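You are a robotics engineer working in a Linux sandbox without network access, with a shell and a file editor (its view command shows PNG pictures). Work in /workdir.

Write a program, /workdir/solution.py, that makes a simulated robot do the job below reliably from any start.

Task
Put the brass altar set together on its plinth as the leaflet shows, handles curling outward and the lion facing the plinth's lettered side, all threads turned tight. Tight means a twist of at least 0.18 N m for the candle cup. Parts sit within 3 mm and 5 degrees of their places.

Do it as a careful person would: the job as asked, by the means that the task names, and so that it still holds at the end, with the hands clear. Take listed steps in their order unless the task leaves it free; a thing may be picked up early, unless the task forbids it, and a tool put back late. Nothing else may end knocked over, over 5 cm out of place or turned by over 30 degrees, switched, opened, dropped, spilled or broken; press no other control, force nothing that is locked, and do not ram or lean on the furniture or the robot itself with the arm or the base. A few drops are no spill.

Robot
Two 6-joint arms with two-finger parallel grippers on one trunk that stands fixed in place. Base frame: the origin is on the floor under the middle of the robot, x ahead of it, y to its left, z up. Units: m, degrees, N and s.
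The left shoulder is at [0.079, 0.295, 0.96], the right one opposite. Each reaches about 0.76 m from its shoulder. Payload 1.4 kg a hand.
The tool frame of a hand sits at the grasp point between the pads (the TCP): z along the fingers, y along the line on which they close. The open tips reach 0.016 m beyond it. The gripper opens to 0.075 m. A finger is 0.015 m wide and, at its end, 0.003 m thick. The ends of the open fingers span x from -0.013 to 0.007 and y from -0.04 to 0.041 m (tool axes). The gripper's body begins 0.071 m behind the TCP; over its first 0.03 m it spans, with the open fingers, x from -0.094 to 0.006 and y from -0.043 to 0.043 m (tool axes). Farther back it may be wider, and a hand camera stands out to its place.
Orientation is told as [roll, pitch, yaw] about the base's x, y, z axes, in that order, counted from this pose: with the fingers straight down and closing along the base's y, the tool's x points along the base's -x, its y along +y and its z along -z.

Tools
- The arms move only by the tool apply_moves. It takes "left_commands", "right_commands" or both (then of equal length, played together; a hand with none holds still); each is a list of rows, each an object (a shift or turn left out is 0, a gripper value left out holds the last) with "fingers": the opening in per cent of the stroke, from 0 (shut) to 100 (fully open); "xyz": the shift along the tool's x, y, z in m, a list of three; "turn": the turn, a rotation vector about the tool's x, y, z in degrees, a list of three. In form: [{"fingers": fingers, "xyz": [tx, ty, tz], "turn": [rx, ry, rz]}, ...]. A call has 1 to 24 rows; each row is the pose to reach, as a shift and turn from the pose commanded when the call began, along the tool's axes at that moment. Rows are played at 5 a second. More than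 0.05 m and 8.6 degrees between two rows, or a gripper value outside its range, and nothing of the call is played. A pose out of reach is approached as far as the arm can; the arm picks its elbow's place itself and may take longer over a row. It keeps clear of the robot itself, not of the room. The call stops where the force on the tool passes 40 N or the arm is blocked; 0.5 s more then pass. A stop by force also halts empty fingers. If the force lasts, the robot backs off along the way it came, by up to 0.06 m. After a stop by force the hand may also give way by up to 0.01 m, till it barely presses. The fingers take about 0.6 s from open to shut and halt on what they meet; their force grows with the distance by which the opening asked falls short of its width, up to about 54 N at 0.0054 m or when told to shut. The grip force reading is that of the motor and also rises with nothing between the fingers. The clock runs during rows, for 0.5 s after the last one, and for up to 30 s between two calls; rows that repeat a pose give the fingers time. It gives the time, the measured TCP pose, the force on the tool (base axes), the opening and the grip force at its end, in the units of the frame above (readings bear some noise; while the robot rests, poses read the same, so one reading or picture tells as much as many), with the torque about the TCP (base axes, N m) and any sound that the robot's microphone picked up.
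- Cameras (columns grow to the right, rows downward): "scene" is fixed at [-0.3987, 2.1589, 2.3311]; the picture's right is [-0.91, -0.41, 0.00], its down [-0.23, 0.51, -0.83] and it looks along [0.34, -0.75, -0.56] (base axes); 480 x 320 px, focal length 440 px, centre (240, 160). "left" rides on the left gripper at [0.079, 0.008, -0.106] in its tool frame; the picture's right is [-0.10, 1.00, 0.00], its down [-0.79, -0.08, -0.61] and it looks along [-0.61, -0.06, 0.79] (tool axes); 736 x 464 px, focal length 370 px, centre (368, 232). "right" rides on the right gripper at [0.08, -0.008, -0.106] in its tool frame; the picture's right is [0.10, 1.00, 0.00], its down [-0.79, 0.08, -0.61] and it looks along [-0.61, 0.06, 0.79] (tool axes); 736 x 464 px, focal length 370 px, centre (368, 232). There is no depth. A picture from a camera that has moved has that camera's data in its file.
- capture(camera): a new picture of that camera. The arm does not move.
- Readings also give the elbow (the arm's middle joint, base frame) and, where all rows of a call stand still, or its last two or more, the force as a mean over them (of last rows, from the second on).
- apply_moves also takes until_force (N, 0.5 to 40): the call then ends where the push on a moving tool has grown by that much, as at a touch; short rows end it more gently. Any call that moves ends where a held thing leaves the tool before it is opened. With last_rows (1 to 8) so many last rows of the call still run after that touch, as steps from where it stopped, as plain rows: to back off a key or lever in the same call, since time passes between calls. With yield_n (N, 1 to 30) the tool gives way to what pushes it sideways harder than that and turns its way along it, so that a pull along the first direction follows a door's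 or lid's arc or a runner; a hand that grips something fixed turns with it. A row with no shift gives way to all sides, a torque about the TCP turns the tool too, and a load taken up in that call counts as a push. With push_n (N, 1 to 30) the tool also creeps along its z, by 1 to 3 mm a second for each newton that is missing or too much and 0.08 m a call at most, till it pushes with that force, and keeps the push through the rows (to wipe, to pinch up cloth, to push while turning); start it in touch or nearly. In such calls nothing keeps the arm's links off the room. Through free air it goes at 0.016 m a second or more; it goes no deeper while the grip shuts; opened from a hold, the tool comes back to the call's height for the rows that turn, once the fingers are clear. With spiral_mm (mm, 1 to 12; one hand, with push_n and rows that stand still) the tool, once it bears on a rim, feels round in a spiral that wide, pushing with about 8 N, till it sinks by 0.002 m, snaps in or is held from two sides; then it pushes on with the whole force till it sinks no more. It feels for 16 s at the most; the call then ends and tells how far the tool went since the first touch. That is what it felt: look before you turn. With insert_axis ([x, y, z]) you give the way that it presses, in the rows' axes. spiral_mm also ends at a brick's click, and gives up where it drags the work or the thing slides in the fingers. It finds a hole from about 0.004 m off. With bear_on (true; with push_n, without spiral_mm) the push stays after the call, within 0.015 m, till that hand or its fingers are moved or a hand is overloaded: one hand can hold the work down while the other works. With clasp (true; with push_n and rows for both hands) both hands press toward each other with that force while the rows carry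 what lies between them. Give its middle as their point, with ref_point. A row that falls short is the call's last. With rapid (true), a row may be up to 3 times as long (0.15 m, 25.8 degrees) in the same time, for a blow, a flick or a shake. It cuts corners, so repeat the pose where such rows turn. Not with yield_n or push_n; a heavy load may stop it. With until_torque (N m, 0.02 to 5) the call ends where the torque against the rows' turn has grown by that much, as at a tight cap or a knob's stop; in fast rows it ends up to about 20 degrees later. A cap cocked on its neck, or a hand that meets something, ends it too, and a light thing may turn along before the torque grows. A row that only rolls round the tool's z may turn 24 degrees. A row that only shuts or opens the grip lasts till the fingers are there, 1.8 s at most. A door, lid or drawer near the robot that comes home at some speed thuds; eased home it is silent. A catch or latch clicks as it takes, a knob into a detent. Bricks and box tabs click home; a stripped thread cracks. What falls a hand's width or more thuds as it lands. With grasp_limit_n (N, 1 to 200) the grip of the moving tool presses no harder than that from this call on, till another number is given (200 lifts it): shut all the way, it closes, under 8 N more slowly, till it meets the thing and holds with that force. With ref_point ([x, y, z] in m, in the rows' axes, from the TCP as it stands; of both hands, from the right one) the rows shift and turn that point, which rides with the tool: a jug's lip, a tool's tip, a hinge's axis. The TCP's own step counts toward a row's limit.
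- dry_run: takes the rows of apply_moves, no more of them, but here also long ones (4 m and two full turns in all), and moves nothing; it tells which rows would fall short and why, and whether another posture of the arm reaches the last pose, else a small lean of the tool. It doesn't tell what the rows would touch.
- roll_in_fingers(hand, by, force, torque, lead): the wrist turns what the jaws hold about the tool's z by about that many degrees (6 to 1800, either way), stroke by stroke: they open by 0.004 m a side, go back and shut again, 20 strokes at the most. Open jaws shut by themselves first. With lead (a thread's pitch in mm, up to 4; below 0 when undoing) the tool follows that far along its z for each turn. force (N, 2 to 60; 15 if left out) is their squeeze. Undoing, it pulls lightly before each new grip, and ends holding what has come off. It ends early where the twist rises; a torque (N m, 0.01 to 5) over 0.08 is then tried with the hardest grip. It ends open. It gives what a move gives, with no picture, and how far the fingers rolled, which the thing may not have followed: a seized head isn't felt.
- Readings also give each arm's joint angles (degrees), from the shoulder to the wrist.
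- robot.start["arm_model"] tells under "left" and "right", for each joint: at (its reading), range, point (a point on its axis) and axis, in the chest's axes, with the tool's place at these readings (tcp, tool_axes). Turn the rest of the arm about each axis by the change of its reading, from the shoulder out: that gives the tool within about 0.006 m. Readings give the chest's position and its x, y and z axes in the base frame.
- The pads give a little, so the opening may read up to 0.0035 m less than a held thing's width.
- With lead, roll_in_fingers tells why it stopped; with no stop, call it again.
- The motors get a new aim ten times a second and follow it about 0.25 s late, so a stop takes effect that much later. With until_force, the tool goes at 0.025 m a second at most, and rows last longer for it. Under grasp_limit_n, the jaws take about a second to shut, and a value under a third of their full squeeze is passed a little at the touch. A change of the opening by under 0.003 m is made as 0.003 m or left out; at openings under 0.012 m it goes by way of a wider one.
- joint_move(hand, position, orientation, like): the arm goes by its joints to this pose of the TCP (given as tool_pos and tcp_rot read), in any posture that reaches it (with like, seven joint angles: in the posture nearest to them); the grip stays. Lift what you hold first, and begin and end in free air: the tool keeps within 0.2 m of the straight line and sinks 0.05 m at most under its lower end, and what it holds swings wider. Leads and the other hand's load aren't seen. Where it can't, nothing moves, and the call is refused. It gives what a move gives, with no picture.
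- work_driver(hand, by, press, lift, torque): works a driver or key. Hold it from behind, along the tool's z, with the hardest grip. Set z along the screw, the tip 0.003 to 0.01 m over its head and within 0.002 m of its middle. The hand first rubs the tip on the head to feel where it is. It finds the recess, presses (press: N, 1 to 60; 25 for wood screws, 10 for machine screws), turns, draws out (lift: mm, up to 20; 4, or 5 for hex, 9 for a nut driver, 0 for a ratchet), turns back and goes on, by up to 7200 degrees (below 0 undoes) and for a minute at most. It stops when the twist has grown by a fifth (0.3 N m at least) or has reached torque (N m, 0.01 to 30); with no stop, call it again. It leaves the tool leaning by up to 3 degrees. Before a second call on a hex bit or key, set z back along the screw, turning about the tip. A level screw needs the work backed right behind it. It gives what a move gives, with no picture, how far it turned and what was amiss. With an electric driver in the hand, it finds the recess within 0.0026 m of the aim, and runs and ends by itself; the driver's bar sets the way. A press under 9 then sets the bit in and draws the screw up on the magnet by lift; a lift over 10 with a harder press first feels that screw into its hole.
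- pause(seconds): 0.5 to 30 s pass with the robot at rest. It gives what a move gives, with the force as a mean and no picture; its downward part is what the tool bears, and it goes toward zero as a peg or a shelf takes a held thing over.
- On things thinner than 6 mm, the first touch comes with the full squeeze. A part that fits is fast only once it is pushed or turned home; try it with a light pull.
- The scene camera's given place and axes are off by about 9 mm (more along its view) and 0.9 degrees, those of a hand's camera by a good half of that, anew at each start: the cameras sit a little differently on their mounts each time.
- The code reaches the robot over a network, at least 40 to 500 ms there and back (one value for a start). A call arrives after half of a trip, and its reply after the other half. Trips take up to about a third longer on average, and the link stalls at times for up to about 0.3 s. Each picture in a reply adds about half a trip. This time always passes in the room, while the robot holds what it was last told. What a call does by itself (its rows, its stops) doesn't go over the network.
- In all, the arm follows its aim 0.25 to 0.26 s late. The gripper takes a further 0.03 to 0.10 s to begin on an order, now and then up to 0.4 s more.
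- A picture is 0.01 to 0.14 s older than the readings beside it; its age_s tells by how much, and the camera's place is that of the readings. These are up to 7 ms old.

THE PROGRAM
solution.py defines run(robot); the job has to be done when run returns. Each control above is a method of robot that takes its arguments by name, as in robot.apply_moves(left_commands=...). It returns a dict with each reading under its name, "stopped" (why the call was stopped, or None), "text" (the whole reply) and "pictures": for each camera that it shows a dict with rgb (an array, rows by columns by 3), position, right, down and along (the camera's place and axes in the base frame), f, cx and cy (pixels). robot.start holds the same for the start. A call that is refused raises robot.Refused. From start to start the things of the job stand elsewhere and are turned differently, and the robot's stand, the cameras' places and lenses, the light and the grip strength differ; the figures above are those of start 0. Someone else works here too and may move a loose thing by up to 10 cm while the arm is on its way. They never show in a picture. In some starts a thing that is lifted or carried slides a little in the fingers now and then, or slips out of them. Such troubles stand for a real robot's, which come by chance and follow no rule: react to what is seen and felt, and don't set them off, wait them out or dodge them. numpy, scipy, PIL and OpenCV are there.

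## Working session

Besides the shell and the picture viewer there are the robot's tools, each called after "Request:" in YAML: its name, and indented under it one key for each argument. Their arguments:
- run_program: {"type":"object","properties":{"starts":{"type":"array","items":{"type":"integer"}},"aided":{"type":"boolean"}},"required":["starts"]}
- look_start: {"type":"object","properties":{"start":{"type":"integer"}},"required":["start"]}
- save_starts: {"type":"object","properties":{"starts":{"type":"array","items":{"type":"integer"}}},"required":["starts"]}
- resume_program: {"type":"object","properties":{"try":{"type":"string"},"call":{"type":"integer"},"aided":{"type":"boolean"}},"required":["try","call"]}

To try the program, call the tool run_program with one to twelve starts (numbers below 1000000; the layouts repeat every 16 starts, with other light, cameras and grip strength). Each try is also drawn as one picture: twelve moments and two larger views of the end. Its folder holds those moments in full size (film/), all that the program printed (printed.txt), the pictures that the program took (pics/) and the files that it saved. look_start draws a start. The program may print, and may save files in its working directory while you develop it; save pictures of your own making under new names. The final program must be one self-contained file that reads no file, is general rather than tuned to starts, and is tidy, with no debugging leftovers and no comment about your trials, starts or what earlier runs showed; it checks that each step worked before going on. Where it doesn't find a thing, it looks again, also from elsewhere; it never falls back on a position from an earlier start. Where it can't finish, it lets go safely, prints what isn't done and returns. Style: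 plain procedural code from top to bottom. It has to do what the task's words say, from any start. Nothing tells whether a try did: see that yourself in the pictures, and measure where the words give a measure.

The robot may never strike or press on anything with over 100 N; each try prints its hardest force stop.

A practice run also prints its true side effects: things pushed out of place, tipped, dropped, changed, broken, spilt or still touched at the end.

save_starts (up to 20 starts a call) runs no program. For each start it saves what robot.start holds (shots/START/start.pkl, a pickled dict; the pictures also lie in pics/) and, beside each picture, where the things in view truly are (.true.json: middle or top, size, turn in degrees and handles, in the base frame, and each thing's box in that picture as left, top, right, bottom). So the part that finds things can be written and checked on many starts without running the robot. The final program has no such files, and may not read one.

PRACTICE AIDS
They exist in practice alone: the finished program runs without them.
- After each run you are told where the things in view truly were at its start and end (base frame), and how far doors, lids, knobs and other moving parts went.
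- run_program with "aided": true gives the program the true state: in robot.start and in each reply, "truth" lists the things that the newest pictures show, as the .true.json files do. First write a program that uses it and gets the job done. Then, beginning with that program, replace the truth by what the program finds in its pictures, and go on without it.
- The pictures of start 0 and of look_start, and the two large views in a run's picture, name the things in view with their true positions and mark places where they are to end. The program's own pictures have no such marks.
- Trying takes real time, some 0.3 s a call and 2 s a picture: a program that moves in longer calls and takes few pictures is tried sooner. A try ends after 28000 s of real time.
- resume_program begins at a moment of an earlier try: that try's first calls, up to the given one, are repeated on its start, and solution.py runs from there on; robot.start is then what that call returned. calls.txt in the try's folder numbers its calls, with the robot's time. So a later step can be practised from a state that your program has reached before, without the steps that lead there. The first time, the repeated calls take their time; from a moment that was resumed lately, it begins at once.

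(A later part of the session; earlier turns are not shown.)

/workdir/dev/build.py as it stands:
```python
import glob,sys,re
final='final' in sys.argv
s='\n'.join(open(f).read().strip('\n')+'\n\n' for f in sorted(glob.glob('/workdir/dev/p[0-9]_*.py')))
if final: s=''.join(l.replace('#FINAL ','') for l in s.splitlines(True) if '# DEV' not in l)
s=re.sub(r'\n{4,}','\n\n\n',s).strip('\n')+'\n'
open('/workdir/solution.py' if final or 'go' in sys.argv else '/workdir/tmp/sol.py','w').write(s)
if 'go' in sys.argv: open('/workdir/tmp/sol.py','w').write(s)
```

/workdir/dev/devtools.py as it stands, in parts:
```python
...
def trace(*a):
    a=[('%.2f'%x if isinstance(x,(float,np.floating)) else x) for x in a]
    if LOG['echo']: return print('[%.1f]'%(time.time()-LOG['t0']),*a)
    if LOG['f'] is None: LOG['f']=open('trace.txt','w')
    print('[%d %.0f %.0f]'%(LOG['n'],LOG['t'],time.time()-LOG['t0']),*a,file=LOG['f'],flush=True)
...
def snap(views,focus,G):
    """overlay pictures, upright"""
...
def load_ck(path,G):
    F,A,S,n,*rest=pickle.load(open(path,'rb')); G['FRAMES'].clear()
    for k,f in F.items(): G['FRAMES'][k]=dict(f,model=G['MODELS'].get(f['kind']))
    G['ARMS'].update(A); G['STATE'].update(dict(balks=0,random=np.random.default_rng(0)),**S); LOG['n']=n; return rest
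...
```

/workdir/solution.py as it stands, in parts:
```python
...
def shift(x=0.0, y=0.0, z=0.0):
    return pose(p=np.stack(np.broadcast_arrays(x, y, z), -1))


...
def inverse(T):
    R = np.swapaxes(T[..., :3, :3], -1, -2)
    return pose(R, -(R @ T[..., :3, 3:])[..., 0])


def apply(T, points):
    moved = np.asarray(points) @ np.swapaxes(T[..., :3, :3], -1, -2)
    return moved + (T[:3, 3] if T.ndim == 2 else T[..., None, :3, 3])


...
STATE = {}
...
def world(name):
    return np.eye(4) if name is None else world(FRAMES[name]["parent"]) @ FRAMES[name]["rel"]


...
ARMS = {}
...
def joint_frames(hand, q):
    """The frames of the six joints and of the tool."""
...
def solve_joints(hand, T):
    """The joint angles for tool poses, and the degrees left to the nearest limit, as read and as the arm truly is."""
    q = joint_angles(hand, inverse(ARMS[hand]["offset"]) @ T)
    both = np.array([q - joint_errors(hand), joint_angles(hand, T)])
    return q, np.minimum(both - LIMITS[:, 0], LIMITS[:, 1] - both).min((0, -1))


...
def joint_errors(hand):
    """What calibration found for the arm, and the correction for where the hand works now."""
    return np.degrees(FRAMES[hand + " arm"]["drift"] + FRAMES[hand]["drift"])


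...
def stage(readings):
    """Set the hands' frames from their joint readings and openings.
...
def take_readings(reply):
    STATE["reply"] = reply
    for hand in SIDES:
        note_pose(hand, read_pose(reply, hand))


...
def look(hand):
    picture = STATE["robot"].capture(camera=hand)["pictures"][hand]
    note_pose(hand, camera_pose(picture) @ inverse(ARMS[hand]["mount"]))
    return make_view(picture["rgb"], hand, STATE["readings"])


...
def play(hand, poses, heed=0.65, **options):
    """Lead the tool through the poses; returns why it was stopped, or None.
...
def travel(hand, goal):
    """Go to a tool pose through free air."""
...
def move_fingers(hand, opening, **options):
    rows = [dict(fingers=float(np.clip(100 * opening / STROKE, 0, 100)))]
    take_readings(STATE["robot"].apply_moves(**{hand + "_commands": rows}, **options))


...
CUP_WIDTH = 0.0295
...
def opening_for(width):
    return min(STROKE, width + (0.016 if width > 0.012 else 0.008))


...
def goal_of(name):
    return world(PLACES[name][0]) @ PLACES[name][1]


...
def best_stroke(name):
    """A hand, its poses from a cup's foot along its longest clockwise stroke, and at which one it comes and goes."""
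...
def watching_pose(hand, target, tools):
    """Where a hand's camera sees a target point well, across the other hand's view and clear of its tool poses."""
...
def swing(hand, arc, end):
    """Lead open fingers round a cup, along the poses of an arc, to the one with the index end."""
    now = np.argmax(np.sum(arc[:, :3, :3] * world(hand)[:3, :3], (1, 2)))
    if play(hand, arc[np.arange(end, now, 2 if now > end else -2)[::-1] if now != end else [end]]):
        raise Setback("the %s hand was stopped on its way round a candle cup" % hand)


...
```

```bash
cd /workdir; grep -nE "MOVE|SETB|PLACED|SCREW|DRAW|SHORT|stopped|forget|confirm|seated|review" runs/033_start33/trace.txt | cut -c1-260 | head -120
```

```text
131:[28 45 204] MOVE censer left table 1.29 57.00 69.67 70.00
152:[63 133 291] MOVE censer left place 0.28 57.00 70.00 70.00
175:[101 192 370] seated? [-0.36  4.76 -0.09] 0.98
177:[106 198 379] PLACED censer
179:[106 198 379] SETBACK the censer does not sit well
181:[106 198 379] MOVE censer left place 0.03 57.00 39.90 40.00
204:[141 254 442] seated? [0.84 0.36 0.03] 1.09
206:[146 260 453] PLACED censer
209:[146 260 454] MOVE ash cup left place 0.18 58.00 35.20 35.00
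241:[193 336 545] seated? [ 0.55  0.12 -0.17] 0.39
243:[198 343 555] PLACED ash cup
246:[198 343 559] MOVE handle 1 left other hand 2.46 8.00 30.24 60.50
259:[227 400 622] MOVE handle 1 right place 0.49 14.00 60.70 79.49
283:[258 453 720] seated? [ 0.23 -0.1   0.44] 0.27
285:[263 460 733] PLACED handle 1
288:[263 460 735] MOVE handle 2 left place 2.50 9.00 9.90 79.72
316:[304 534 816] seated? [ 0.21 -1.21  1.24] 0.90
318:[309 540 826] PLACED handle 2
321:[309 540 835] MOVE lid left table 1.14 20.00 9.97 10.00
345:[343 605 890] MOVE lid left place 0.11 20.00 30.00 29.93
368:[380 667 956] seated? [-0.08 -0.13  0.02] 0.39
370:[385 674 966] PLACED lid
373:[385 674 966] MOVE candlestick 1 right place 0.64 25.00 50.15 50.00
399:[423 746 1057] seated? [ 0.19 -0.72  1.47] 1.56
401:[428 753 1071] PLACED candlestick 1
404:[428 753 1074] MOVE candlestick 2 left place 1.98 24.00 70.26 70.00
413:[452 819 1169] SETBACK the candlestick 2 has slid in the fingers
415:[452 819 1171] MOVE candlestick 2 left other hand 4.03 24.00 73.05 104.95
423:[471 875 1229] MOVE candlestick 2 right table 1.63 25.00 55.51 50.06
438:[488 899 1254] MOVE candlestick 2 left place 0.63 25.00 50.00 50.00
462:[531 981 1347] seated? [ 0.84 -0.03  0.47] 0.38
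464:[536 988 1357] PLACED candlestick 2
467:[536 988 1357] MOVE drip pan 1 left place 0.29 23.80 35.62 35.00
499:[583 1066 1449] seated? [ 0.08 -1.11 -0.12] 0.53
501:[588 1072 1457] PLACED drip pan 1
504:[588 1072 1458] MOVE drip pan 2 left place 0.27 23.80 35.59 35.00
534:[631 1146 1551] seated? [ 0.99 -0.97 -0.7 ] 0.36
536:[636 1154 1570] PLACED drip pan 2
539:[636 1154 1631] MOVE candle cup 1 left table 1.31 29.50 31.56 30.95
563:[670 1238 1703] MOVE candle cup 1 right place 0.22 29.50 29.46 50.00
589:[709 1307 1802] seated? [-0.47 -0.01 -0.27] 0.45
591:[714 1314 1814] PLACED candle cup 1
594:[714 1314 1815] SCREW right 128 80.00 7
625:[785 1484 2092] stopped stopped in row 3 (right hand): the torque grew by the amount asked; th
632:[795 1495 2115] SCREWED candle cup 1 True 0.29
634:[795 1495 2163] MOVE candle cup 2 left table 1.36 29.50 31.41 30.95
656:[827 1577 2246] MOVE candle cup 2 left place 0.26 29.50 24.51 55.00
678:[865 1636 2340] seated? [ 0.98  0.53 -0.37] 1.20
680:[870 1642 2355] PLACED candle cup 2
683:[870 1642 2355] SCREW left 140 40.00 7
696:[901 1716 2454] SETBACK the fingers did not close on the candle cup 2
698:[901 1716 2454] SCREW left 148 50.00 6
701:[907 1721 2465] SETBACK the candle cup 2 is not where it should be
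726:[934 1766 2534] review 9 censer 0.77/569 ash cup 0.90/39 handle 1 0.91/202 handle 2 0.68/218 lid 0.76/280 candlestick 1 0.88/486 candlestick 2 0.23/343 drip pan 1 0.91/219 drip pan 2 0.07/148 candle cup 1 0.91/140 candle cup 2 0.01/68 plinth 0.91/592 rings
727:[934 1766 2535]   confirm candlestick 2 0.82 349
729:[934 1766 2535]   confirm drip pan 2 0.97 155
730:[934 1766 2535]   confirm candle cup 2 0.84 104
732:[934 1766 2536] MOVE candlestick 2 left place 1.04 25.00 41.51 59.76
741:[956 1838 2645] SETBACK the candlestick 2 is not where it should be
779:[1006 1952 2779] review 10 censer 0.78/676 ash cup 0.93/39 handle 1 0.82/203 handle 2 0.88/250 lid 0.77/297 candlestick 1 0.87/466 candlestick 2 0.59/635 drip pan 1 0.95/272 drip pan 2 0.00/221 candle cup 1 0.90/175 candle cup 2 0.04/127 plinth 0.96/660 ri
780:[1006 1952 2779]   confirm candlestick 2 0.59 642
781:[1006 1952 2779] forget candlestick 2
782:[1006 1952 2779]   confirm candlestick 2 0.19 415
783:[1006 1952 2780]   confirm drip pan 2 0.12 173
784:[1006 1952 2780] forget drip pan 2
785:[1006 1952 2780]   confirm candle cup 2 0.19 190
786:[1006 1952 2780] forget candle cup 2
804:[1006 1952 2785] SETBACK the drip pan 2 and the candle cup 2 cannot be found
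829:[1034 2026 2858] review 10 censer 0.80/733 ash cup 0.78/34 handle 1 0.88/242 handle 2 0.90/245 lid 0.84/323 candlestick 1 0.90/514 candlestick 2 0.53/786 drip pan 1 0.90/269 candle cup 1 0.82/141 plinth 0.97/673 rings 0.70/351
831:[1034 2026 2858] SETBACK the drip pan 2 and the candle cup 2 cannot be found
856:[1062 2090 2928] review 10 censer 0.77/704 ash cup 0.91/40 handle 1 0.86/298 handle 2 0.88/280 lid 0.76/313 candlestick 1 0.87/475 candlestick 2 0.63/778 drip pan 1 0.89/265 candle cup 1 0.88/146 plinth 0.94/721 rings 0.82/328
862:[1062 2090 2929] SETBACK the drip pan 2 and the candle cup 2 cannot be found
887:[1090 2155 2991] review 8 censer 0.73/649 ash cup 0.91/29 handle 1 0.97/245 handle 2 0.92/303 lid 0.74/194 candlestick 1 0.87/457 candlestick 2 0.49/554 drip pan 1 0.99/264 candle cup 1 0.94/164 plinth 0.95/691 rings 0.74/325
892:[1090 2155 2992] SETBACK the drip pan 2 and the candle cup 2 cannot be found
917:[1118 2214 3057] review 8 censer 0.76/620 ash cup 0.88/54 handle 1 0.92/323 handle 2 0.90/250 lid 0.85/313 candlestick 1 0.86/488 candlestick 2 0.57/545 drip pan 1 0.98/269 candle cup 1 0.91/156 plinth 0.94/620 rings 0.79/287
926:[1118 2214 3058] SETBACK the drip pan 2 and the candle cup 2 cannot be found
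945:[1140 2271 3114] review 8 censer 0.71/460 ash cup 0.90/26 handle 1 0.91/232 handle 2 0.94/138 lid 0.73/190 candlestick 1 0.85/474 candlestick 2 0.50/611 drip pan 1 0.97/328 candle cup 1 0.84/252 plinth 0.95/639 rings 0.75/230
949:[1140 2271 3115] SETBACK the drip pan 2 and the candle cup 2 cannot be found
974:[1168 2330 3181] review 11 censer 0.74/733 ash cup 0.87/42 handle 1 0.87/278 handle 2 0.97/332 lid 0.76/288 candlestick 1 0.87/438 candlestick 2 0.50/871 drip pan 1 0.99/292 candle cup 1 0.89/157 plinth 0.95/746 rings 0.77/399
978:[1168 2330 3181] SETBACK the drip pan 2 and the candle cup 2 cannot be found
1003:[1196 2397 3243] review 10 censer 0.74/646 ash cup 0.85/31 handle 1 0.94/326 handle 2 0.92/235 lid 0.79/277 candlestick 1 0.84/502 candlestick 2 0.64/794 drip pan 1 0.95/242 candle cup 1 0.73/117 plinth 0.93/651 rings 0.73/336
1012:[1196 2397 3245] SETBACK the drip pan 2 and the candle cup 2 cannot be found
1037:[1224 2461 3304] review 9 censer 0.85/559 ash cup 0.89/42 handle 1 0.84/330 handle 2 0.89/140 lid 0.74/247 candlestick 1 0.88/568 candlestick 2 0.63/774 drip pan 1 0.91/285 candle cup 1 0.90/163 plinth 0.92/640 rings 0.86/280
1040:[1224 2461 3304] SETBACK the drip pan 2 and the candle cup 2 cannot be found
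1065:[1252 2514 3366] review 9 censer 0.80/763 ash cup 0.91/75 handle 1 0.90/253 handle 2 0.87/424 lid 0.76/447 candlestick 1 0.86/430 candlestick 2 0.57/706 drip pan 1 0.94/204 candle cup 1 0.95/97 plinth 0.90/727 rings 0.77/349
1068:[1252 2514 3367] SETBACK the drip pan 2 and the candle cup 2 cannot be found
1093:[1280 2573 3438] review 10 censer 0.73/616 ash cup 0.93/42 handle 1 0.95/362 handle 2 0.96/198 lid 0.84/330 candlestick 1 0.87/580 candlestick 2 0.60/596 drip pan 1 0.97/309 candle cup 1 0.75/203 plinth 0.95/684 rings 0.71/327
1105:[1280 2573 3440] SETBACK the drip pan 2 and the candle cup 2 cannot be found
```

View /workdir/runs/033_start33/film.png

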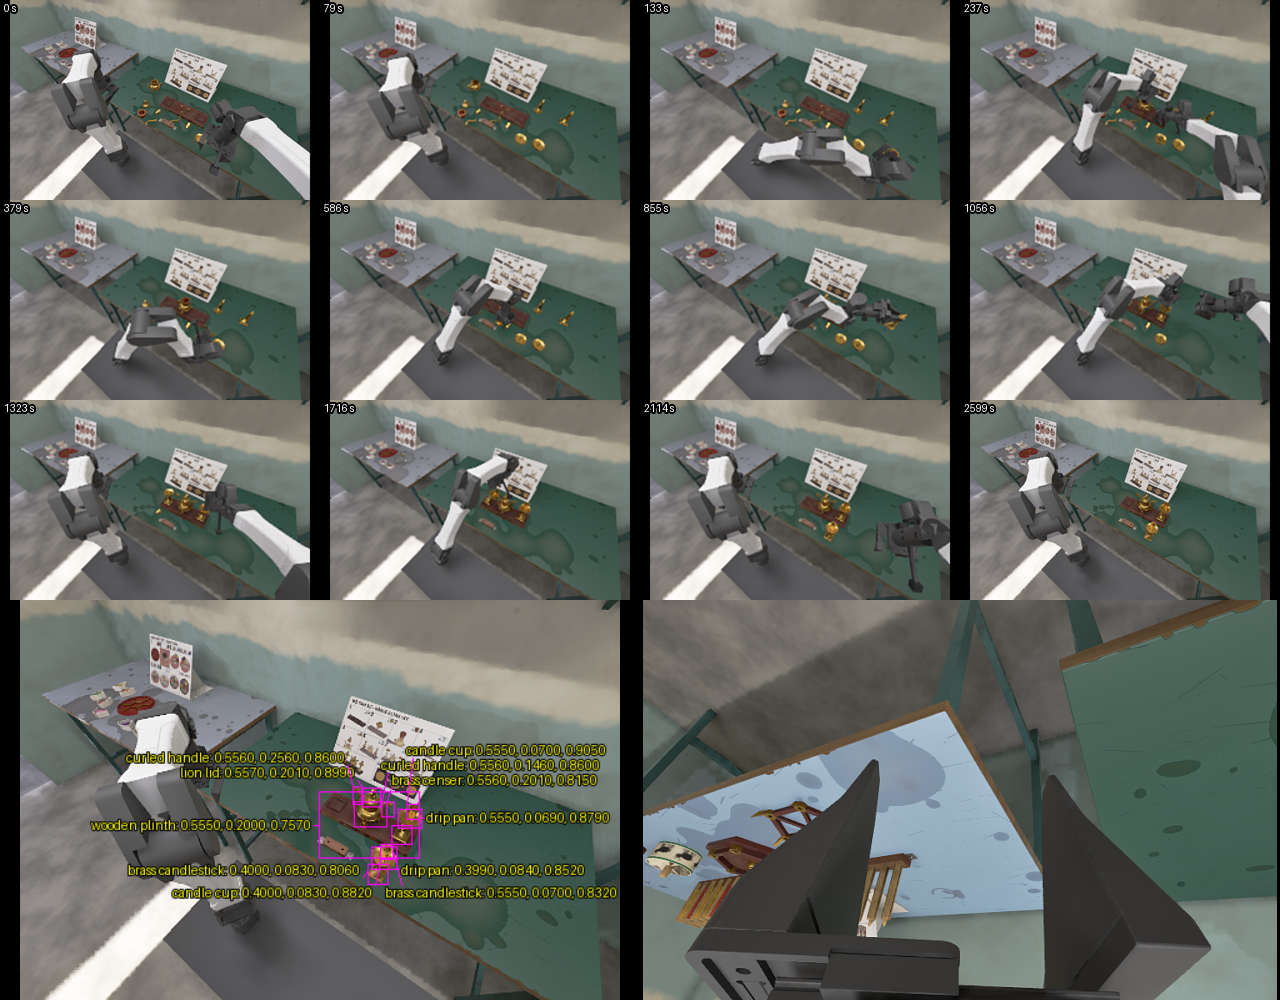

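```bash
cd /workdir; sed -n '676,742p' runs/033_start33/trace.txt | cut -c1-330; cat tmp/sh.py; ls runs/033_start33; ls runs/033_start33/obs | tail -20 | tr '\n' ' '
```

```text
[862 1634 2331]   lower [ 1.91  0.68 -1.41] 3.96 0.44 [-3.2, -1.1, 4.9]
[865 1636 2340]   see [1.42] censer 0.74/95 ash cup 0.86/34 handle 2 0.75/119 lid 0.69/130 candlestick 2 0.91/31 drip pan 2 0.78/199 candle cup 2 0.83/121 plinth 0.90/37 rings 0.86/18 [ 0.12  0.18 -0.02 -0.09 -0.17  0.06] [-0.34  0.22  0.41  0.21  0.03 -0.36] [ 0.48 -0.1  -0.54  0.1   1.42 -0.25]
[865 1636 2340] seated? [ 0.98  0.53 -0.37] 1.20
[870 1642 2354]   see [1.32 1.32] censer 0.82/91 ash cup 0.89/25 handle 2 0.73/105 lid 0.72/248 candlestick 2 0.75/9 drip pan 2 0.90/164 candle cup 2 0.75/148 plinth 0.87/36 rings 0.77/19 [-0.12  0.24 -0.07 -0.1  -0.16 -0.01] [-0.37  0.22  0.41  0.19 -0.01 -0.3 ] [-1.01 -0.47  0.04  0.1  -0.15  0.02]
[870 1642 2355] PLACED candle cup 2
[870 1642 2355]   misfit candle cup 2 [ 0.94  0.32 -0.  ] 1.21
[870 1642 2355] CK candle cup 2
[870 1642 2355] SCREW left 140 40.00 7
[875 1657 2367]   see [1.52 1.56] handle 2 0.89/93 lid 0.69/134 candlestick 2 0.89/32 drip pan 2 0.96/111 candle cup 2 0.93/79 [ 0.21  0.12  0.05 -0.07 -0.13 -0.02] [-0.01  0.23  0.19 -0.04  0.04 -0.03]
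[877 1660 2370]   see [1.33] handle 2 0.83/100 lid 0.32/38 candlestick 2 0.87/44 drip pan 2 0.96/121 candle cup 2 0.75/94 [ 0.21  0.07  0.06 -0.04 -0.17 -0.  ] [-0.    0.27  0.21 -0.09 -0.01 -0.01]
[880 1665 2373] grasp error [ 0.41  0.73  0.54 -0.18 -0.13 -0.11]
[882 1667 2375]   see [1.23] handle 2 0.91/62 candlestick 2 0.90/59 drip pan 2 0.81/122 candle cup 2 0.67/101 plinth 0.85/17 [ 0.1   0.08  0.22  0.11  0.06 -0.06] [ 0.13  0.4  -0.1  -0.16 -0.16  0.01]
[883 1670 2380] closed 28.70 29.50 57.90
[884 1675 2395]   stroke 0 0.03 [-5.7, -1.1, -2.0]
[887 1681 2405]   see [1.22] handle 2 0.90/57 candlestick 2 0.90/55 drip pan 2 0.83/119 candle cup 2 0.69/100 plinth 0.82/14 [ 0.07  0.13  0.22  0.08  0.02 -0.04] [-0.    0.15 -0.16 -0.06 -0.18 -0.03]
[889 1685 2409] closed 29.10 29.50 58.10
[890 1690 2420]   stroke 1 0.01 [-0.3, -0.9, -3.5]
[894 1699 2428] closed 28.50 29.50 58.10
[895 1704 2445]   stroke 2 0.07 [-2.4, -0.8, 0.5]
[898 1711 2451] closed 0.00 29.50 41.90
[901 1716 2454] SETBACK the fingers did not close on the candle cup 2
[901 1716 2454] CK candle cup 2
[901 1716 2454] SCREW left 148 50.00 6
[906 1721 2461]   see [0.33 0.32 0.31 0.32] handle 2 0.69/82 lid 0.71/115 candlestick 2 0.00/19 drip pan 2 0.06/110 candle cup 2 0.00/88 [ 0.08 -0.1   0.2   0.27 -0.03 -0.04] [-0.01 -0.03 -0.04  0.01  0.    0.  ]
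[907 1721 2465]   see [0.33 0.33 0.33 0.33] handle 2 0.70/82 lid 0.70/116 candlestick 2 0.00/19 drip pan 2 0.06/112 candle cup 2 0.00/89 [ 0.07 -0.1   0.2   0.26 -0.01 -0.03] [ 0.03  0.   -0.05  0.01  0.01 -0.  ]
[907 1721 2465] SETBACK the candle cup 2 is not where it should be
[934 1766 2503]   lock left 0.75 [-0.19 -1.2   1.22 -0.62  0.37  0.05]
[934 1766 2504]   lock left 0.46 [ 0.07 -0.98  1.   -0.39  0.6   0.05]
[934 1766 2507]   lock left 0.63 [ 0.45 -0.14  0.16 -0.01  0.54  0.68]
[934 1766 2508]   lock left 0.62 [ 0.01 -0.31 -0.03 -0.03  0.3   0.21]
[934 1766 2509]   lock left 0.52 [ 0.01  0.06  0.16 -0.39  0.18  0.28]
[934 1766 2512]   lock left 0.63 [ 0.06  0.39 -0.16 -0.08  0.08  0.25]
[934 1766 2512]   lock right 0.00 [0. 0. 0. 0. 0. 0.]
[934 1766 2512]   lock right 0.00 [0. 0. 0. 0. 0. 0.]
[934 1766 2512]   lock right 0.80 [-0.28 -0.46  0.39  0.08 -0.08 -0.15]
[934 1766 2513]   lock right 0.71 [-0.39 -0.12  0.25 -0.34  0.14  0.03]
[934 1766 2514]   lock right 0.74 [ 0.05 -0.04  0.3  -0.08  0.42  0.14]
[934 1766 2516]   lock right 0.63 [-0.22 -0.14  0.7  -0.4   0.12 -0.36]
[934 1766 2517]   lock left 0.75 [-0.19 -1.2   1.22 -0.62  0.37  0.05]
[934 1766 2519]   lock left 0.49 [-0.01 -0.91  0.94 -0.37  0.51 -0.06]
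[934 1766 2521]   lock left 0.64 [ 0.43 -0.16  0.17 -0.01  0.52  0.65]
[934 1766 2522]   lock left 0.62 [ 0.01 -0.31 -0.03 -0.03  0.3   0.21]
[934 1766 2523]   lock left 0.52 [-0.    0.09  0.1  -0.34  0.17  0.25]
[934 1766 2525]   lock left 0.63 [ 0.06  0.39 -0.16 -0.08  0.08  0.25]
[934 1766 2525]   lock right 0.00 [0. 0. 0. 0. 0. 0.]
[934 1766 2525]   lock right 0.00 [0. 0. 0. 0. 0. 0.]
[934 1766 2525]   lock right 0.80 [-0.28 -0.46  0.39  0.08 -0.08 -0.15]
[934 1766 2526]   lock right 0.71 [-0.39 -0.12  0.25 -0.34  0.14  0.03]
[934 1766 2527]   lock right 0.74 [ 0.05 -0.04  0.3  -0.08  0.42  0.14]
[934 1766 2530]   lock right 0.67 [-0.22 -0.14  0.68 -0.38  0.12 -0.36]
[934 1766 2534] review 9 censer 0.77/569 ash cup 0.90/39 handle 1 0.91/202 handle 2 0.68/218 lid 0.76/280 candlestick 1 0.88/486 candlestick 2 0.23/343 drip pan 1 0.91/219 drip pan 2 0.07/148 candle cup 1 0.91/140 candle cup 2 0.01/68 plinth 0.91/592 rings 0.83/283
[934 1766 2535]   confirm candlestick 2 0.82 349
[934 1766 2535]   misfit candlestick 2 [ -0.46 -10.1    5.98] 22.39
[934 1766 2535]   confirm drip pan 2 0.97 155
[934 1766 2535]   confirm candle cup 2 0.84 104
[934 1766 2535] CK candlestick 2
[934 1766 2536] MOVE candlestick 2 left place 1.04 25.00 41.51 59.76
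[938 1806 2562]   see [1.49 1.48] censer 0.00/11 drip pan 2 0.89/122 candle cup 2 0.43/4 candlestick 2 0.83/105 plinth 0.98/178 rings 0.74/28 [ 0.28  0.12 -0.12 -0.17  0.37  0.29] [ 1.03  1.14  0.1  -0.14 -0.26 -0.42]
[940 1809 2565]   see [1.4] censer 0.39/15 drip pan 2 0.88/124 candle cup 2 0.53/9 candlestick 2 0.70/79 plinth 0.98/163 rings 0.77/32 [ 0.08  0.11 -0.15 -0.15  0.43  0.34] [ 1.09  1.35  0.14 -0.13 -0.36 -0.46]
[945 1817 2570] grasp error [ 0.94  0.34 -0.26  0.17  0.3  -0.11]
[946 1818 2572] closed 24.70 25.00 57.90
[948 1820 2582]   see [1.14 1.13 1.14 1.13] censer 0.68/26 drip pan 2 0.63/115 candle cup 2 0.51/8 candlestick 2 0.48/34 plinth 0.97/151 rings 0.51/27 [ 0.24  0.68 -0.16 -0.39  0.72  0.05] [ 0.99  0.44  1.   -0.34 -0.34  0.17]
[949 1828 2594]   watch 1.72 0.25 [-0.88 -0.09  0.47] 0.01
[953 1838 2619]   see [0.64 0.87 0.59 0.58] censer 0.78/169 ash cup 0.67/9 handle 2 0.83/62 lid 0.70/7 drip pan 2 0.10/199 candle cup 2 0.35/46 candlestick 2 0.42/475 plinth 0.88/249 rings 0.76/80 [ 0.25  0.34  0.01 -0.34  0.24  0.18] [-0.13  0.43  0.19  0.11 -0.16 -0.38] [ 0.77 -0.36 -0.18 -2.52 -1.92 -4.02]
[955 1838 2635]   see [0.63 0.86 0.57 0.58] censer 0.76/167 ash cup 0.75/9 handle 2 0.83/61 lid 0.70/7 drip pan 2 0.09/197 candle cup 2 0.38/49 candlestick 2 0.41/475 plinth 0.88/246 rings 0.76/79 [ 0.22  0.36  0.   -0.35  0.2   0.18] [-0.16  0.44  0.2   0.09 -0.19 -0.39] [ 0.6  -0.55 -0.14 -2.29 -2.25 -4.2 ]
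[956 1838 2645] SETBACK the candlestick 2 is not where it should be
[962 1885 2695]   lower [-1.45  3.99 23.75] 0.00 2.33 [-0.8, 0.0, -3.3]
# montage of snaps: sh.py RUNPREFIX first last [cols scale]
import sys,glob,cv2,numpy as np,os
d=sorted(glob.glob('/workdir/runs/%s*'%sys.argv[1]))[0]
fs=sorted(glob.glob(d+'/snaps/*.jpg'))
sel=[]
for a in sys.argv[2].split(','):
    lo,hi=(a.split('-')*2)[:2]; sel+=[f for f in fs if int(lo)<=int(os.path.basename(f)[:4])<=int(hi)]
cols=int(sys.argv[3]) if len(sys.argv)>3 else 3; sc=float(sys.argv[4]) if len(sys.argv)>4 else 0.6
ims=[cv2.resize(cv2.imread(f),None,fx=sc,fy=sc,interpolation=cv2.INTER_AREA if sc<1 else cv2.INTER_CUBIC) for f in sel]
while len(ims)%cols: ims.append(np.zeros_like(ims[0]))
cv2.imwrite('/workdir/tmp/m.png',np.vstack([np.hstack(ims[r:r+cols]) for r in range(0,len(ims),cols)])); print(len(sel))
calls.log
calls.txt
ck
film
film.png
obs
pics
printed.txt
snaps
solution.py
trace.txt
0810.pkl 0827.pkl 0831.pkl 0833.pkl 0843.pkl 0848.pkl 0851.pkl 0865.pkl 0870.pkl 0875.pkl 0877.pkl 0882.pkl 0887.pkl 0906.pkl 0907.pkl 0938.pkl 0940.pkl 0948.pkl 0953.pkl 0955.pkl 
```

```bash
cd /workdir; cat dev/devtools.py; sed -n '886,908p' runs/033_start33/calls.log | cut -c1-420
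```

```text
"""dev-only helpers"""
import pickle, time, os, sys
import numpy as np, cv2
cv2.setNumThreads(1)
np.set_printoptions(precision=2,suppress=True,linewidth=200)
LOG=dict(f=None,t0=time.time(),n=0,t=0,echo=False)
def trace(*a):
    a=[('%.2f'%x if isinstance(x,(float,np.floating)) else x) for x in a]
    if LOG['echo']: return print('[%.1f]'%(time.time()-LOG['t0']),*a)
    if LOG['f'] is None: LOG['f']=open('trace.txt','w')
    print('[%d %.0f %.0f]'%(LOG['n'],LOG['t'],time.time()-LOG['t0']),*a,file=LOG['f'],flush=True)
class Spy:
    def __init__(s,robot): s.r=robot; s.start=robot.start; s.Refused=robot.Refused
    def __getattr__(s,k):
        def f(**kw):
            LOG['n']+=1; r=getattr(s.r,k)(**kw); LOG['t']=r.get('time',LOG['t']); LOG['last']=r
            if k!='capture' and 'left_ft_force' in r:
                if 'c' not in LOG: LOG['c']=open('calls.log','w')
                h='right' if 'right_commands' in kw or kw.get('hand')=='right' else 'left'
                print(LOG['n'],h,len(kw.get(h+'_commands',[])),*[r[h+x] for x in('_ft_force','_ft_torque','_joint angles','_opening')],(r['stopped'] or '')[:60],file=LOG['c'],flush=True)
            return r
        return f
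def snap(views,focus,G):
    """overlay pictures, upright"""
    if LOG['echo']: return
    os.makedirs('snaps',exist_ok=True); c0=time.process_time()
    for k,v in enumerate(G['each'](views)):
        im=v['rgb'][:,:,::-1].copy()
        for n in G['known']()+G['PLINTH']:
            l=G['outline'](v,n,4)
            if l:
                for u,o in zip(l['u'],l['outer']): cv2.circle(im,tuple(np.int32(u*16)),12,(255,255,0) if o else (255,0,255),-1,cv2.LINE_AA,4)
        im=im[::-1,::-1].copy(); cv2.putText(im,'%d %s'%(LOG['n'],focus),(5,455),0,0.7,(0,0,255),2)
        cv2.imwrite('snaps/%04d%s.jpg'%(LOG['n'],'abcdefghijklmnop'[k]),im)
def checkpoint(tag,G):
    if LOG['echo']: return
    os.makedirs('ck',exist_ok=True)
    F={n:{k:x for k,x in f.items() if k!='model'} for n,f in G['FRAMES'].items()}
    S={k:x for k,x in G['STATE'].items() if k not in('robot','reply')}
    pickle.dump((F,G['ARMS'],S,LOG['n']),open('ck/%04d.pkl'%LOG['n'],'wb')); trace('CK',tag)
def load_ck(path,G):
    F,A,S,n,*rest=pickle.load(open(path,'rb')); G['FRAMES'].clear()
    for k,f in F.items(): G['FRAMES'][k]=dict(f,model=G['MODELS'].get(f['kind']))
    G['ARMS'].update(A); G['STATE'].update(dict(balks=0,random=np.random.default_rng(0)),**S); LOG['n']=n; return rest
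def resumed(robot,G):
    if not robot.start['time']>0.5: return False
    load_ck(open('/workdir/tmp/resume.txt').read().strip(),G); G['STATE']['robot']=robot; G['take_readings'](robot.start); [a.pop('aimed',None) for a in G['ARMS'].values()]; return True
def dump(views,focus,wide,G):
    if LOG['echo']: return
    os.makedirs('obs',exist_ok=True)
    F={n:{k:x for k,x in f.items() if k!='model'} for n,f in G['FRAMES'].items()}
    S={k:x for k,x in G['STATE'].items() if k not in('robot','reply')}
    pickle.dump((F,G['ARMS'],S,LOG['n'],[(cv2.imencode('.png',v['rgb'])[1],v['hand'],v['readings']) for v in views],focus,wide),open('obs/%04d.pkl'%LOG['n'],'wb'))
def experiment(G):
    if not os.path.exists('/workdir/tmp/exp_on'): return False
    exec(open('/workdir/tmp/exp.py').read(),G); return True
1187 right 7 [-2.3, 1.8, -0.7] [0.0, 0.01, -0.02] [-21.5, 21.2, 0.0, 74.8, 67.8, 85.4, -17.2] 0.0745 
1189 right 6 [-0.6, 0.0, -1.0] [0.0, -0.03, -0.04] [10.8, 3.5, 0.0, 96.6, 65.2, 89.9, -4.3] 0.0745 
1191 right 5 [1.3, -0.3, 1.6] [0.03, -0.03, 0.01] [26.6, -8.4, 0.0, 108.5, 83.2, 89.7, 38.6] 0.0745 
1193 right 3 [-0.5, 0.3, -0.3] [0.02, -0.01, -0.02] [49.2, 5.2, 0.0, 94.1, 79.8, 93.7, 41.5] 0.0745 
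1195 right 6 [-1.5, -2.1, -0.2] [0.03, 0.01, 0.0] [42.3, 43.1, 0.0, 40.9, 75.3, 101.7, 21.6] 0.0745 
1197 left 1 [0.3, 0.0, -0.1] [0.01, 0.01, 0.03] [-51.8, -3.0, 0.0, 99.6, 70.0, 90.0, -24.6] 0.0747 
1198 right 1 [-2.8, -1.8, -1.7] [0.03, 0.0, -0.03] [42.2, 43.4, 0.0, 40.5, 75.2, 101.7, 21.5] 0.0745 
1199 right 18 [-0.1, -1.3, 1.0] [-0.01, 0.05, -0.04] [-51.6, -2.4, 0.0, 99.4, 70.0, 90.4, -24.6] 0.0745 
1200 left 4 [-0.7, 1.2, 0.5] [0.06, -0.03, -0.06] [-28.4, 1.7, 0.0, 97.9, 79.4, 87.9, -15.5] 0.0747 
1202 left 5 [-2.2, -1.5, -1.3] [0.0, 0.01, -0.03] [-35.3, 20.8, 0.0, 78.3, 55.8, 85.3, -9.0] 0.0747 
1204 left 9 [2.1, 0.3, 1.1] [-0.05, -0.03, -0.04] [10.7, 8.0, 0.0, 90.9, 72.4, 90.8, 8.1] 0.0747 
1206 left 5 [0.7, -0.5, 1.2] [0.03, -0.04, -0.02] [-8.8, -22.0, 0.0, 117.9, 82.8, 90.6, 12.7] 0.0747 
1208 left 7 [-1.0, 1.0, 0.3] [0.01, 0.02, -0.01] [45.0, 2.4, 0.0, 97.0, 79.5, 91.6, 23.3] 0.0747 
1210 left 6 [-1.0, 0.8, -1.2] [-0.02, 0.02, -0.04] [35.8, 10.3, 0.0, 91.0, 61.6, 112.1, 42.3] 0.0747 
1212 left 13 [0.7, -0.4, 0.2] [0.01, -0.03, 0.0] [-52.4, -3.5, 0.0, 101.1, 69.0, 89.8, -24.7] 0.0747 
1213 right 4 [0.4, 0.4, 0.3] [-0.02, -0.02, 0.05] [-28.1, -0.4, 0.0, 99.7, 77.0, 89.3, -16.6] 0.0745 
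1215 right 5 [-1.9, 2.2, -1.3] [-0.01, 0.02, -0.02] [-35.7, 18.6, 0.0, 81.5, 52.7, 86.3, -10.2] 0.0745 
1217 right 9 [-1.9, 0.4, -1.3] [0.02, -0.02, 0.02] [12.1, 6.2, 0.0, 93.5, 69.2, 92.8, 8.3] 0.0745 
1219 right 5 [0.6, 0.3, 0.4] [-0.04, -0.04, 0.02] [-6.9, -25.0, 0.0, 118.7, 82.5, 92.7, 13.6] 0.0745 
1221 right 7 [-1.3, -0.7, -0.9] [0.0, 0.03, 0.01] [47.5, 1.6, 0.0, 97.8, 77.3, 93.0, 24.6] 0.0745 
1223 right 6 [-0.5, 0.4, 0.5] [0.03, 0.02, 0.02] [37.6, 9.1, 0.0, 91.3, 60.8, 114.4, 43.4] 0.0745 
1225 left 1 [0.3, 0.8, -0.5] [0.03, 0.04, 0.05] [-52.4, -3.6, 0.0, 101.1, 69.1, 89.8, -24.7] 0.0747 
1226 right 1 [0.1, 0.2, 0.2] [0.02, 0.02, 0.03] [37.6, 9.2, 0.0, 91.4, 60.8, 114.4, 43.4] 0.0745 
```

```bash
cd /workdir; awk '$1>=878 && $1<=907' runs/033_start33/calls.log | cut -c1-200; python3 tmp/sh.py 033_start33 875-907,938,948 3 0.6
```

```text
878 left 1 [-3.9, 0.4, -0.2] [0.0, -0.01, 0.03] [3.5, 33.4, 0.0, 76.7, 45.1, 117.3, 38.0] 0.046 
879 left 2 [-0.5, 0.3, 1.6] [-0.05, 0.04, 0.06] [2.8, 34.9, 0.0, 76.7, 43.2, 117.1, 37.3] 0.046 
880 left 1 [-2.9, 0.8, 0.5] [0.01, 0.01, 0.03] [2.4, 35.7, 0.0, 76.7, 42.4, 116.9, 36.9] 0.046 
881 left 4 [-3.3, -0.1, -0.2] [0.0, -0.04, 0.01] [4.6, 52.1, 0.0, 45.9, 75.2, 127.1, 69.8] 0.046 
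883 left 1 [-2.1, 0.0, -0.4] [0.07, 0.0, 0.02] [4.5, 52.4, 0.0, 46.0, 75.3, 127.0, 70.1] 0.0287 
884 left 17 [-5.7, -1.1, -2.0] [0.11, 0.18, 0.03] [-11.9, 52.5, 0.0, 45.7, 75.6, 51.2, -73.9] 0.0285 
885 left 1 [0.7, 0.3, 0.2] [-0.03, -0.04, -0.03] [-11.9, 52.0, 0.0, 46.2, 74.4, 50.1, -74.2] 0.0456 
886 left 17 [0.0, -0.3, 0.8] [-0.04, 0.01, -0.01] [4.7, 52.3, 0.0, 45.1, 75.6, 127.4, 70.1] 0.0456 
888 left 1 [-1.3, -0.1, 0.1] [-0.03, 0.02, -0.01] [4.8, 52.4, 0.0, 45.4, 75.6, 127.5, 70.4] 0.0456 
889 left 1 [-2.8, -0.5, -0.5] [0.02, 0.01, -0.01] [4.9, 52.2, 0.0, 45.9, 75.1, 127.9, 70.5] 0.0291 
890 left 17 [-0.3, -0.9, -3.5] [-0.04, 0.02, 0.01] [-11.8, 52.0, 0.0, 46.5, 75.2, 50.5, -73.3] 0.0291 
891 left 1 [2.0, 0.7, -0.5] [-0.03, 0.0, 0.04] [-11.9, 52.0, 0.0, 46.4, 74.5, 49.9, -73.8] 0.045 
892 left 17 [-3.5, 1.0, 0.1] [-0.04, -0.01, 0.0] [4.8, 52.6, 0.0, 45.0, 76.3, 127.5, 70.5] 0.045 
893 left 1 [-0.1, 0.0, 0.3] [-0.01, 0.02, 0.0] [4.7, 52.8, 0.0, 44.8, 75.8, 127.5, 70.6] 0.045 
894 left 1 [-3.8, 1.0, 0.7] [0.01, -0.03, 0.04] [4.8, 52.7, 0.0, 45.3, 75.3, 127.7, 70.6] 0.0285 
895 left 17 [-2.4, -0.8, 0.5] [-0.03, 0.1, 0.07] [-12.1, 52.0, 0.0, 46.4, 75.3, 50.3, -73.6] 0.0285 
896 left 1 [-0.4, 0.8, 0.9] [0.0, 0.02, 0.02] [-12.0, 51.5, 0.0, 46.6, 74.2, 49.9, -73.7] 0.0454 
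897 left 17 [3.9, -0.6, 0.7] [-0.05, 0.09, -0.02] [4.6, 52.1, 0.0, 46.1, 74.9, 127.2, 70.0] 0.0454 
898 left 1 [3.5, -0.7, 0.7] [-0.01, 0.04, -0.01] [4.7, 51.9, 0.0, 47.2, 74.1, 127.4, 70.3] 0.0 
899 left 1 [3.3, -0.8, 0.1] [-0.03, 0.02, 0.01] [4.7, 51.8, 0.0, 47.5, 73.9, 127.4, 70.3] 0.0458 
900 left 3 [0.8, 0.1, -0.5] [-0.02, 0.0, -0.02] [5.9, 51.7, 0.0, 45.5, 76.8, 127.4, 71.5] 0.0458 
901 left 3 [2.6, -0.8, 0.4] [-0.02, 0.05, -0.03] [8.7, 52.9, 0.0, 35.0, 88.0, 128.2, 75.1] 0.0458 
902 left 1 [2.3, -0.6, 0.5] [-0.04, 0.01, -0.02] [8.7, 52.9, 0.0, 35.3, 88.0, 128.2, 75.1] 0.0458 
903 left 5 [-2.6, 1.4, -0.1] [-0.05, -0.02, 0.0] [11.0, 29.8, 0.0, 80.8, 44.9, 131.9, 50.3] 0.0458 
904 left 1 [-0.8, 0.4, -1.2] [0.01, -0.01, 0.02] [10.9, 29.3, 0.0, 82.1, 45.3, 131.8, 49.3] 0.0458 
905 left 1 [-1.3, 0.9, 0.0] [-0.02, 0.04, -0.01] [11.0, 29.2, 0.0, 81.4, 45.3, 131.9, 49.0] 0.0458 
8
```

View /workdir/tmp/m.png

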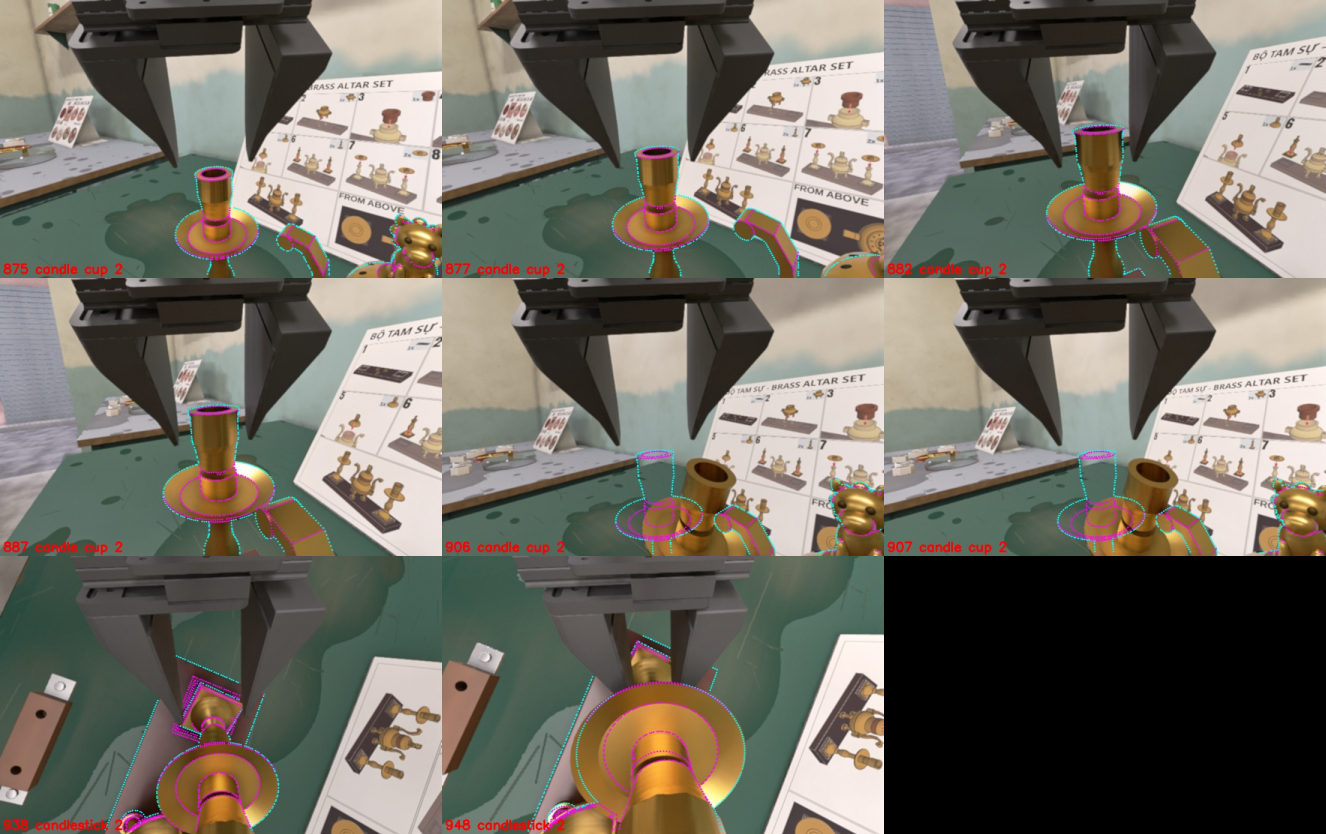

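```bash
cd /workdir; cat tmp/res.sh; sed -n '892,898p' runs/033_start33/calls.txt | cut -c1-400; cat > tmp/exp.py <<'EOF'
import devtools
_rd=STATE['readings']; _rp=STATE['reply']; _rb=STATE['robot']
devtools.load_ck('/workdir/runs/033_start33/ck/0870.pkl',globals()); stage(STATE['readings'])
_n='candle cup 2'; _h,_st,_e=best_stroke(_n)
devtools.load_ck('/workdir/runs/033_start33/ck/0901.pkl',globals()); STATE['robot']=_rb; take_readings(_rp)
def _arc(z=0.0): return shift(*goal_of(_n)[:3,3])@shift(z=z)@_st
ARMS[_h]['aimed']=inverse(ARMS[_h]['offset'])@joint_frames(_h,solve_joints(_h,_arc()[0])[0]-joint_errors(_h))[-1]
def _off(tag): 
    c=apply(world(_h),[0,0,0.007]); trace(tag,1e3*(c-goal_of(_n)[:3,3]-[0,0,0.0275]),STATE['reply'][_h+'_ft_force'],STATE['reply'][_h+'_ft_torque'],STATE['reply'][_h+'_opening'])
_off('start')
trace(play(_h,_arc(-0.001)[2::2],until_torque=0.12)); _off('end')
snap([look(_h)],_n,globals())
_T=watching_pose('right',goal_of('candlestick 2')[:3,3]+[0,0,0.03],np.array([world(_h)]))
travel('right',_T); snap([look('right')],_n,globals())
move_fingers(_h,opening_for(CUP_WIDTH)); _off('open'); snap([look('right'),look(_h)],_n,globals())
swing(_h,_arc(),0); _off('back'); snap([look('right'),look(_h)],_n,globals())
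raise SystemExit
EOF
touch tmp/exp_on; echo /workdir/runs/033_start33/ck/0901.pkl > tmp/resume.txt; grep -n "experiment" solution.py
```

```text
# res.sh RUN CALL : prepare resume
ls /workdir/runs/$1*/ck/$(printf %04d $2).pkl > /workdir/tmp/resume.txt; cat /workdir/tmp/resume.txt; python3 /workdir/dev/build.py go
892 1695.6 s apply_moves
893 1696.9 s apply_moves
894 1698.7 s apply_moves
895 1703.8 s apply_moves
896 1705.1 s apply_moves
897 1709.6 s apply_moves
898 1710.9 s apply_moves
3:from devtools import trace, Spy, snap, checkpoint, resumed, dump, experiment  # DEV
2320:    if resumed(robot, globals()): experiment(globals()) or assemble()  # DEV
```

```bash
cd /workdir; sed -i '/raise SystemExit/d' tmp/exp.py
```

```text
(no output)
```

Request:
resume_program:
  try: "033_start33"
  call: 894

```text
start 33: the program ran to its end; ended at 1742 s after 14 calls; force stops 0; side effects: none; picture: runs/034_start33/film.png
truly, at the start (base frame, m): wooden plinth middle [0.555, 0.2, 0.757], turned -90.0 degrees; brass censer middle [0.632, 0.504, 0.788], turned 140.0 degrees; copper ash cup middle [0.362, 0.433, 0.763], turned 94.0 degrees; lion lid middle [0.454, 0.47, 0.771], turned 132.0 degrees; curled handle middle [0.46, 0.215, 0.747], turned 50.0 degrees; brass candlestick middle [0.702, -0.014, 0.806], turned -130.0 degrees; drip pan middle [0.447, -0.091, 0.748], turned -89.0 degrees; curled handle middle [0.352, 0.346, 0.747], turned -129.0 degrees; brass candlestick middle [0.703, -0.19, 0.806], turned 5.0 degrees; drip pan middle [0.423, 0.013, 0.748], turned 24.0 degrees; candle cup middle [0.459, 0.12, 0.755], turned 176.0 degrees; candle cup middle [0.447, 0.351, 0.755], turned 156.0 degrees
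truly, at the end (base frame, m): wooden plinth middle [0.555, 0.2, 0.757], turned -90.0 degrees; brass censer middle [0.556, 0.201, 0.815], turned -90.0 degrees; lion lid middle [0.557, 0.201, 0.899], turned -90.0 degrees; curled handle middle [0.556, 0.146, 0.86], turned -90.0 degrees; brass candlestick middle [0.556, 0.33, 0.832], turned -180.0 degrees; drip pan middle [0.555, 0.069, 0.879], turned -100.0 degrees; curled handle middle [0.556, 0.255, 0.86], turned 92.0 degrees; brass candlestick middle [0.555, 0.07, 0.832], turned -2.0 degrees; drip pan middle [0.555, 0.331, 0.879], turned 38.0 degrees; candle cup middle [0.555, 0.07, 0.905], turned -142.0 degrees; candle cup middle [0.556, 0.33, 0.909], turned -169.0 degrees
Not done: candle cup 2
```

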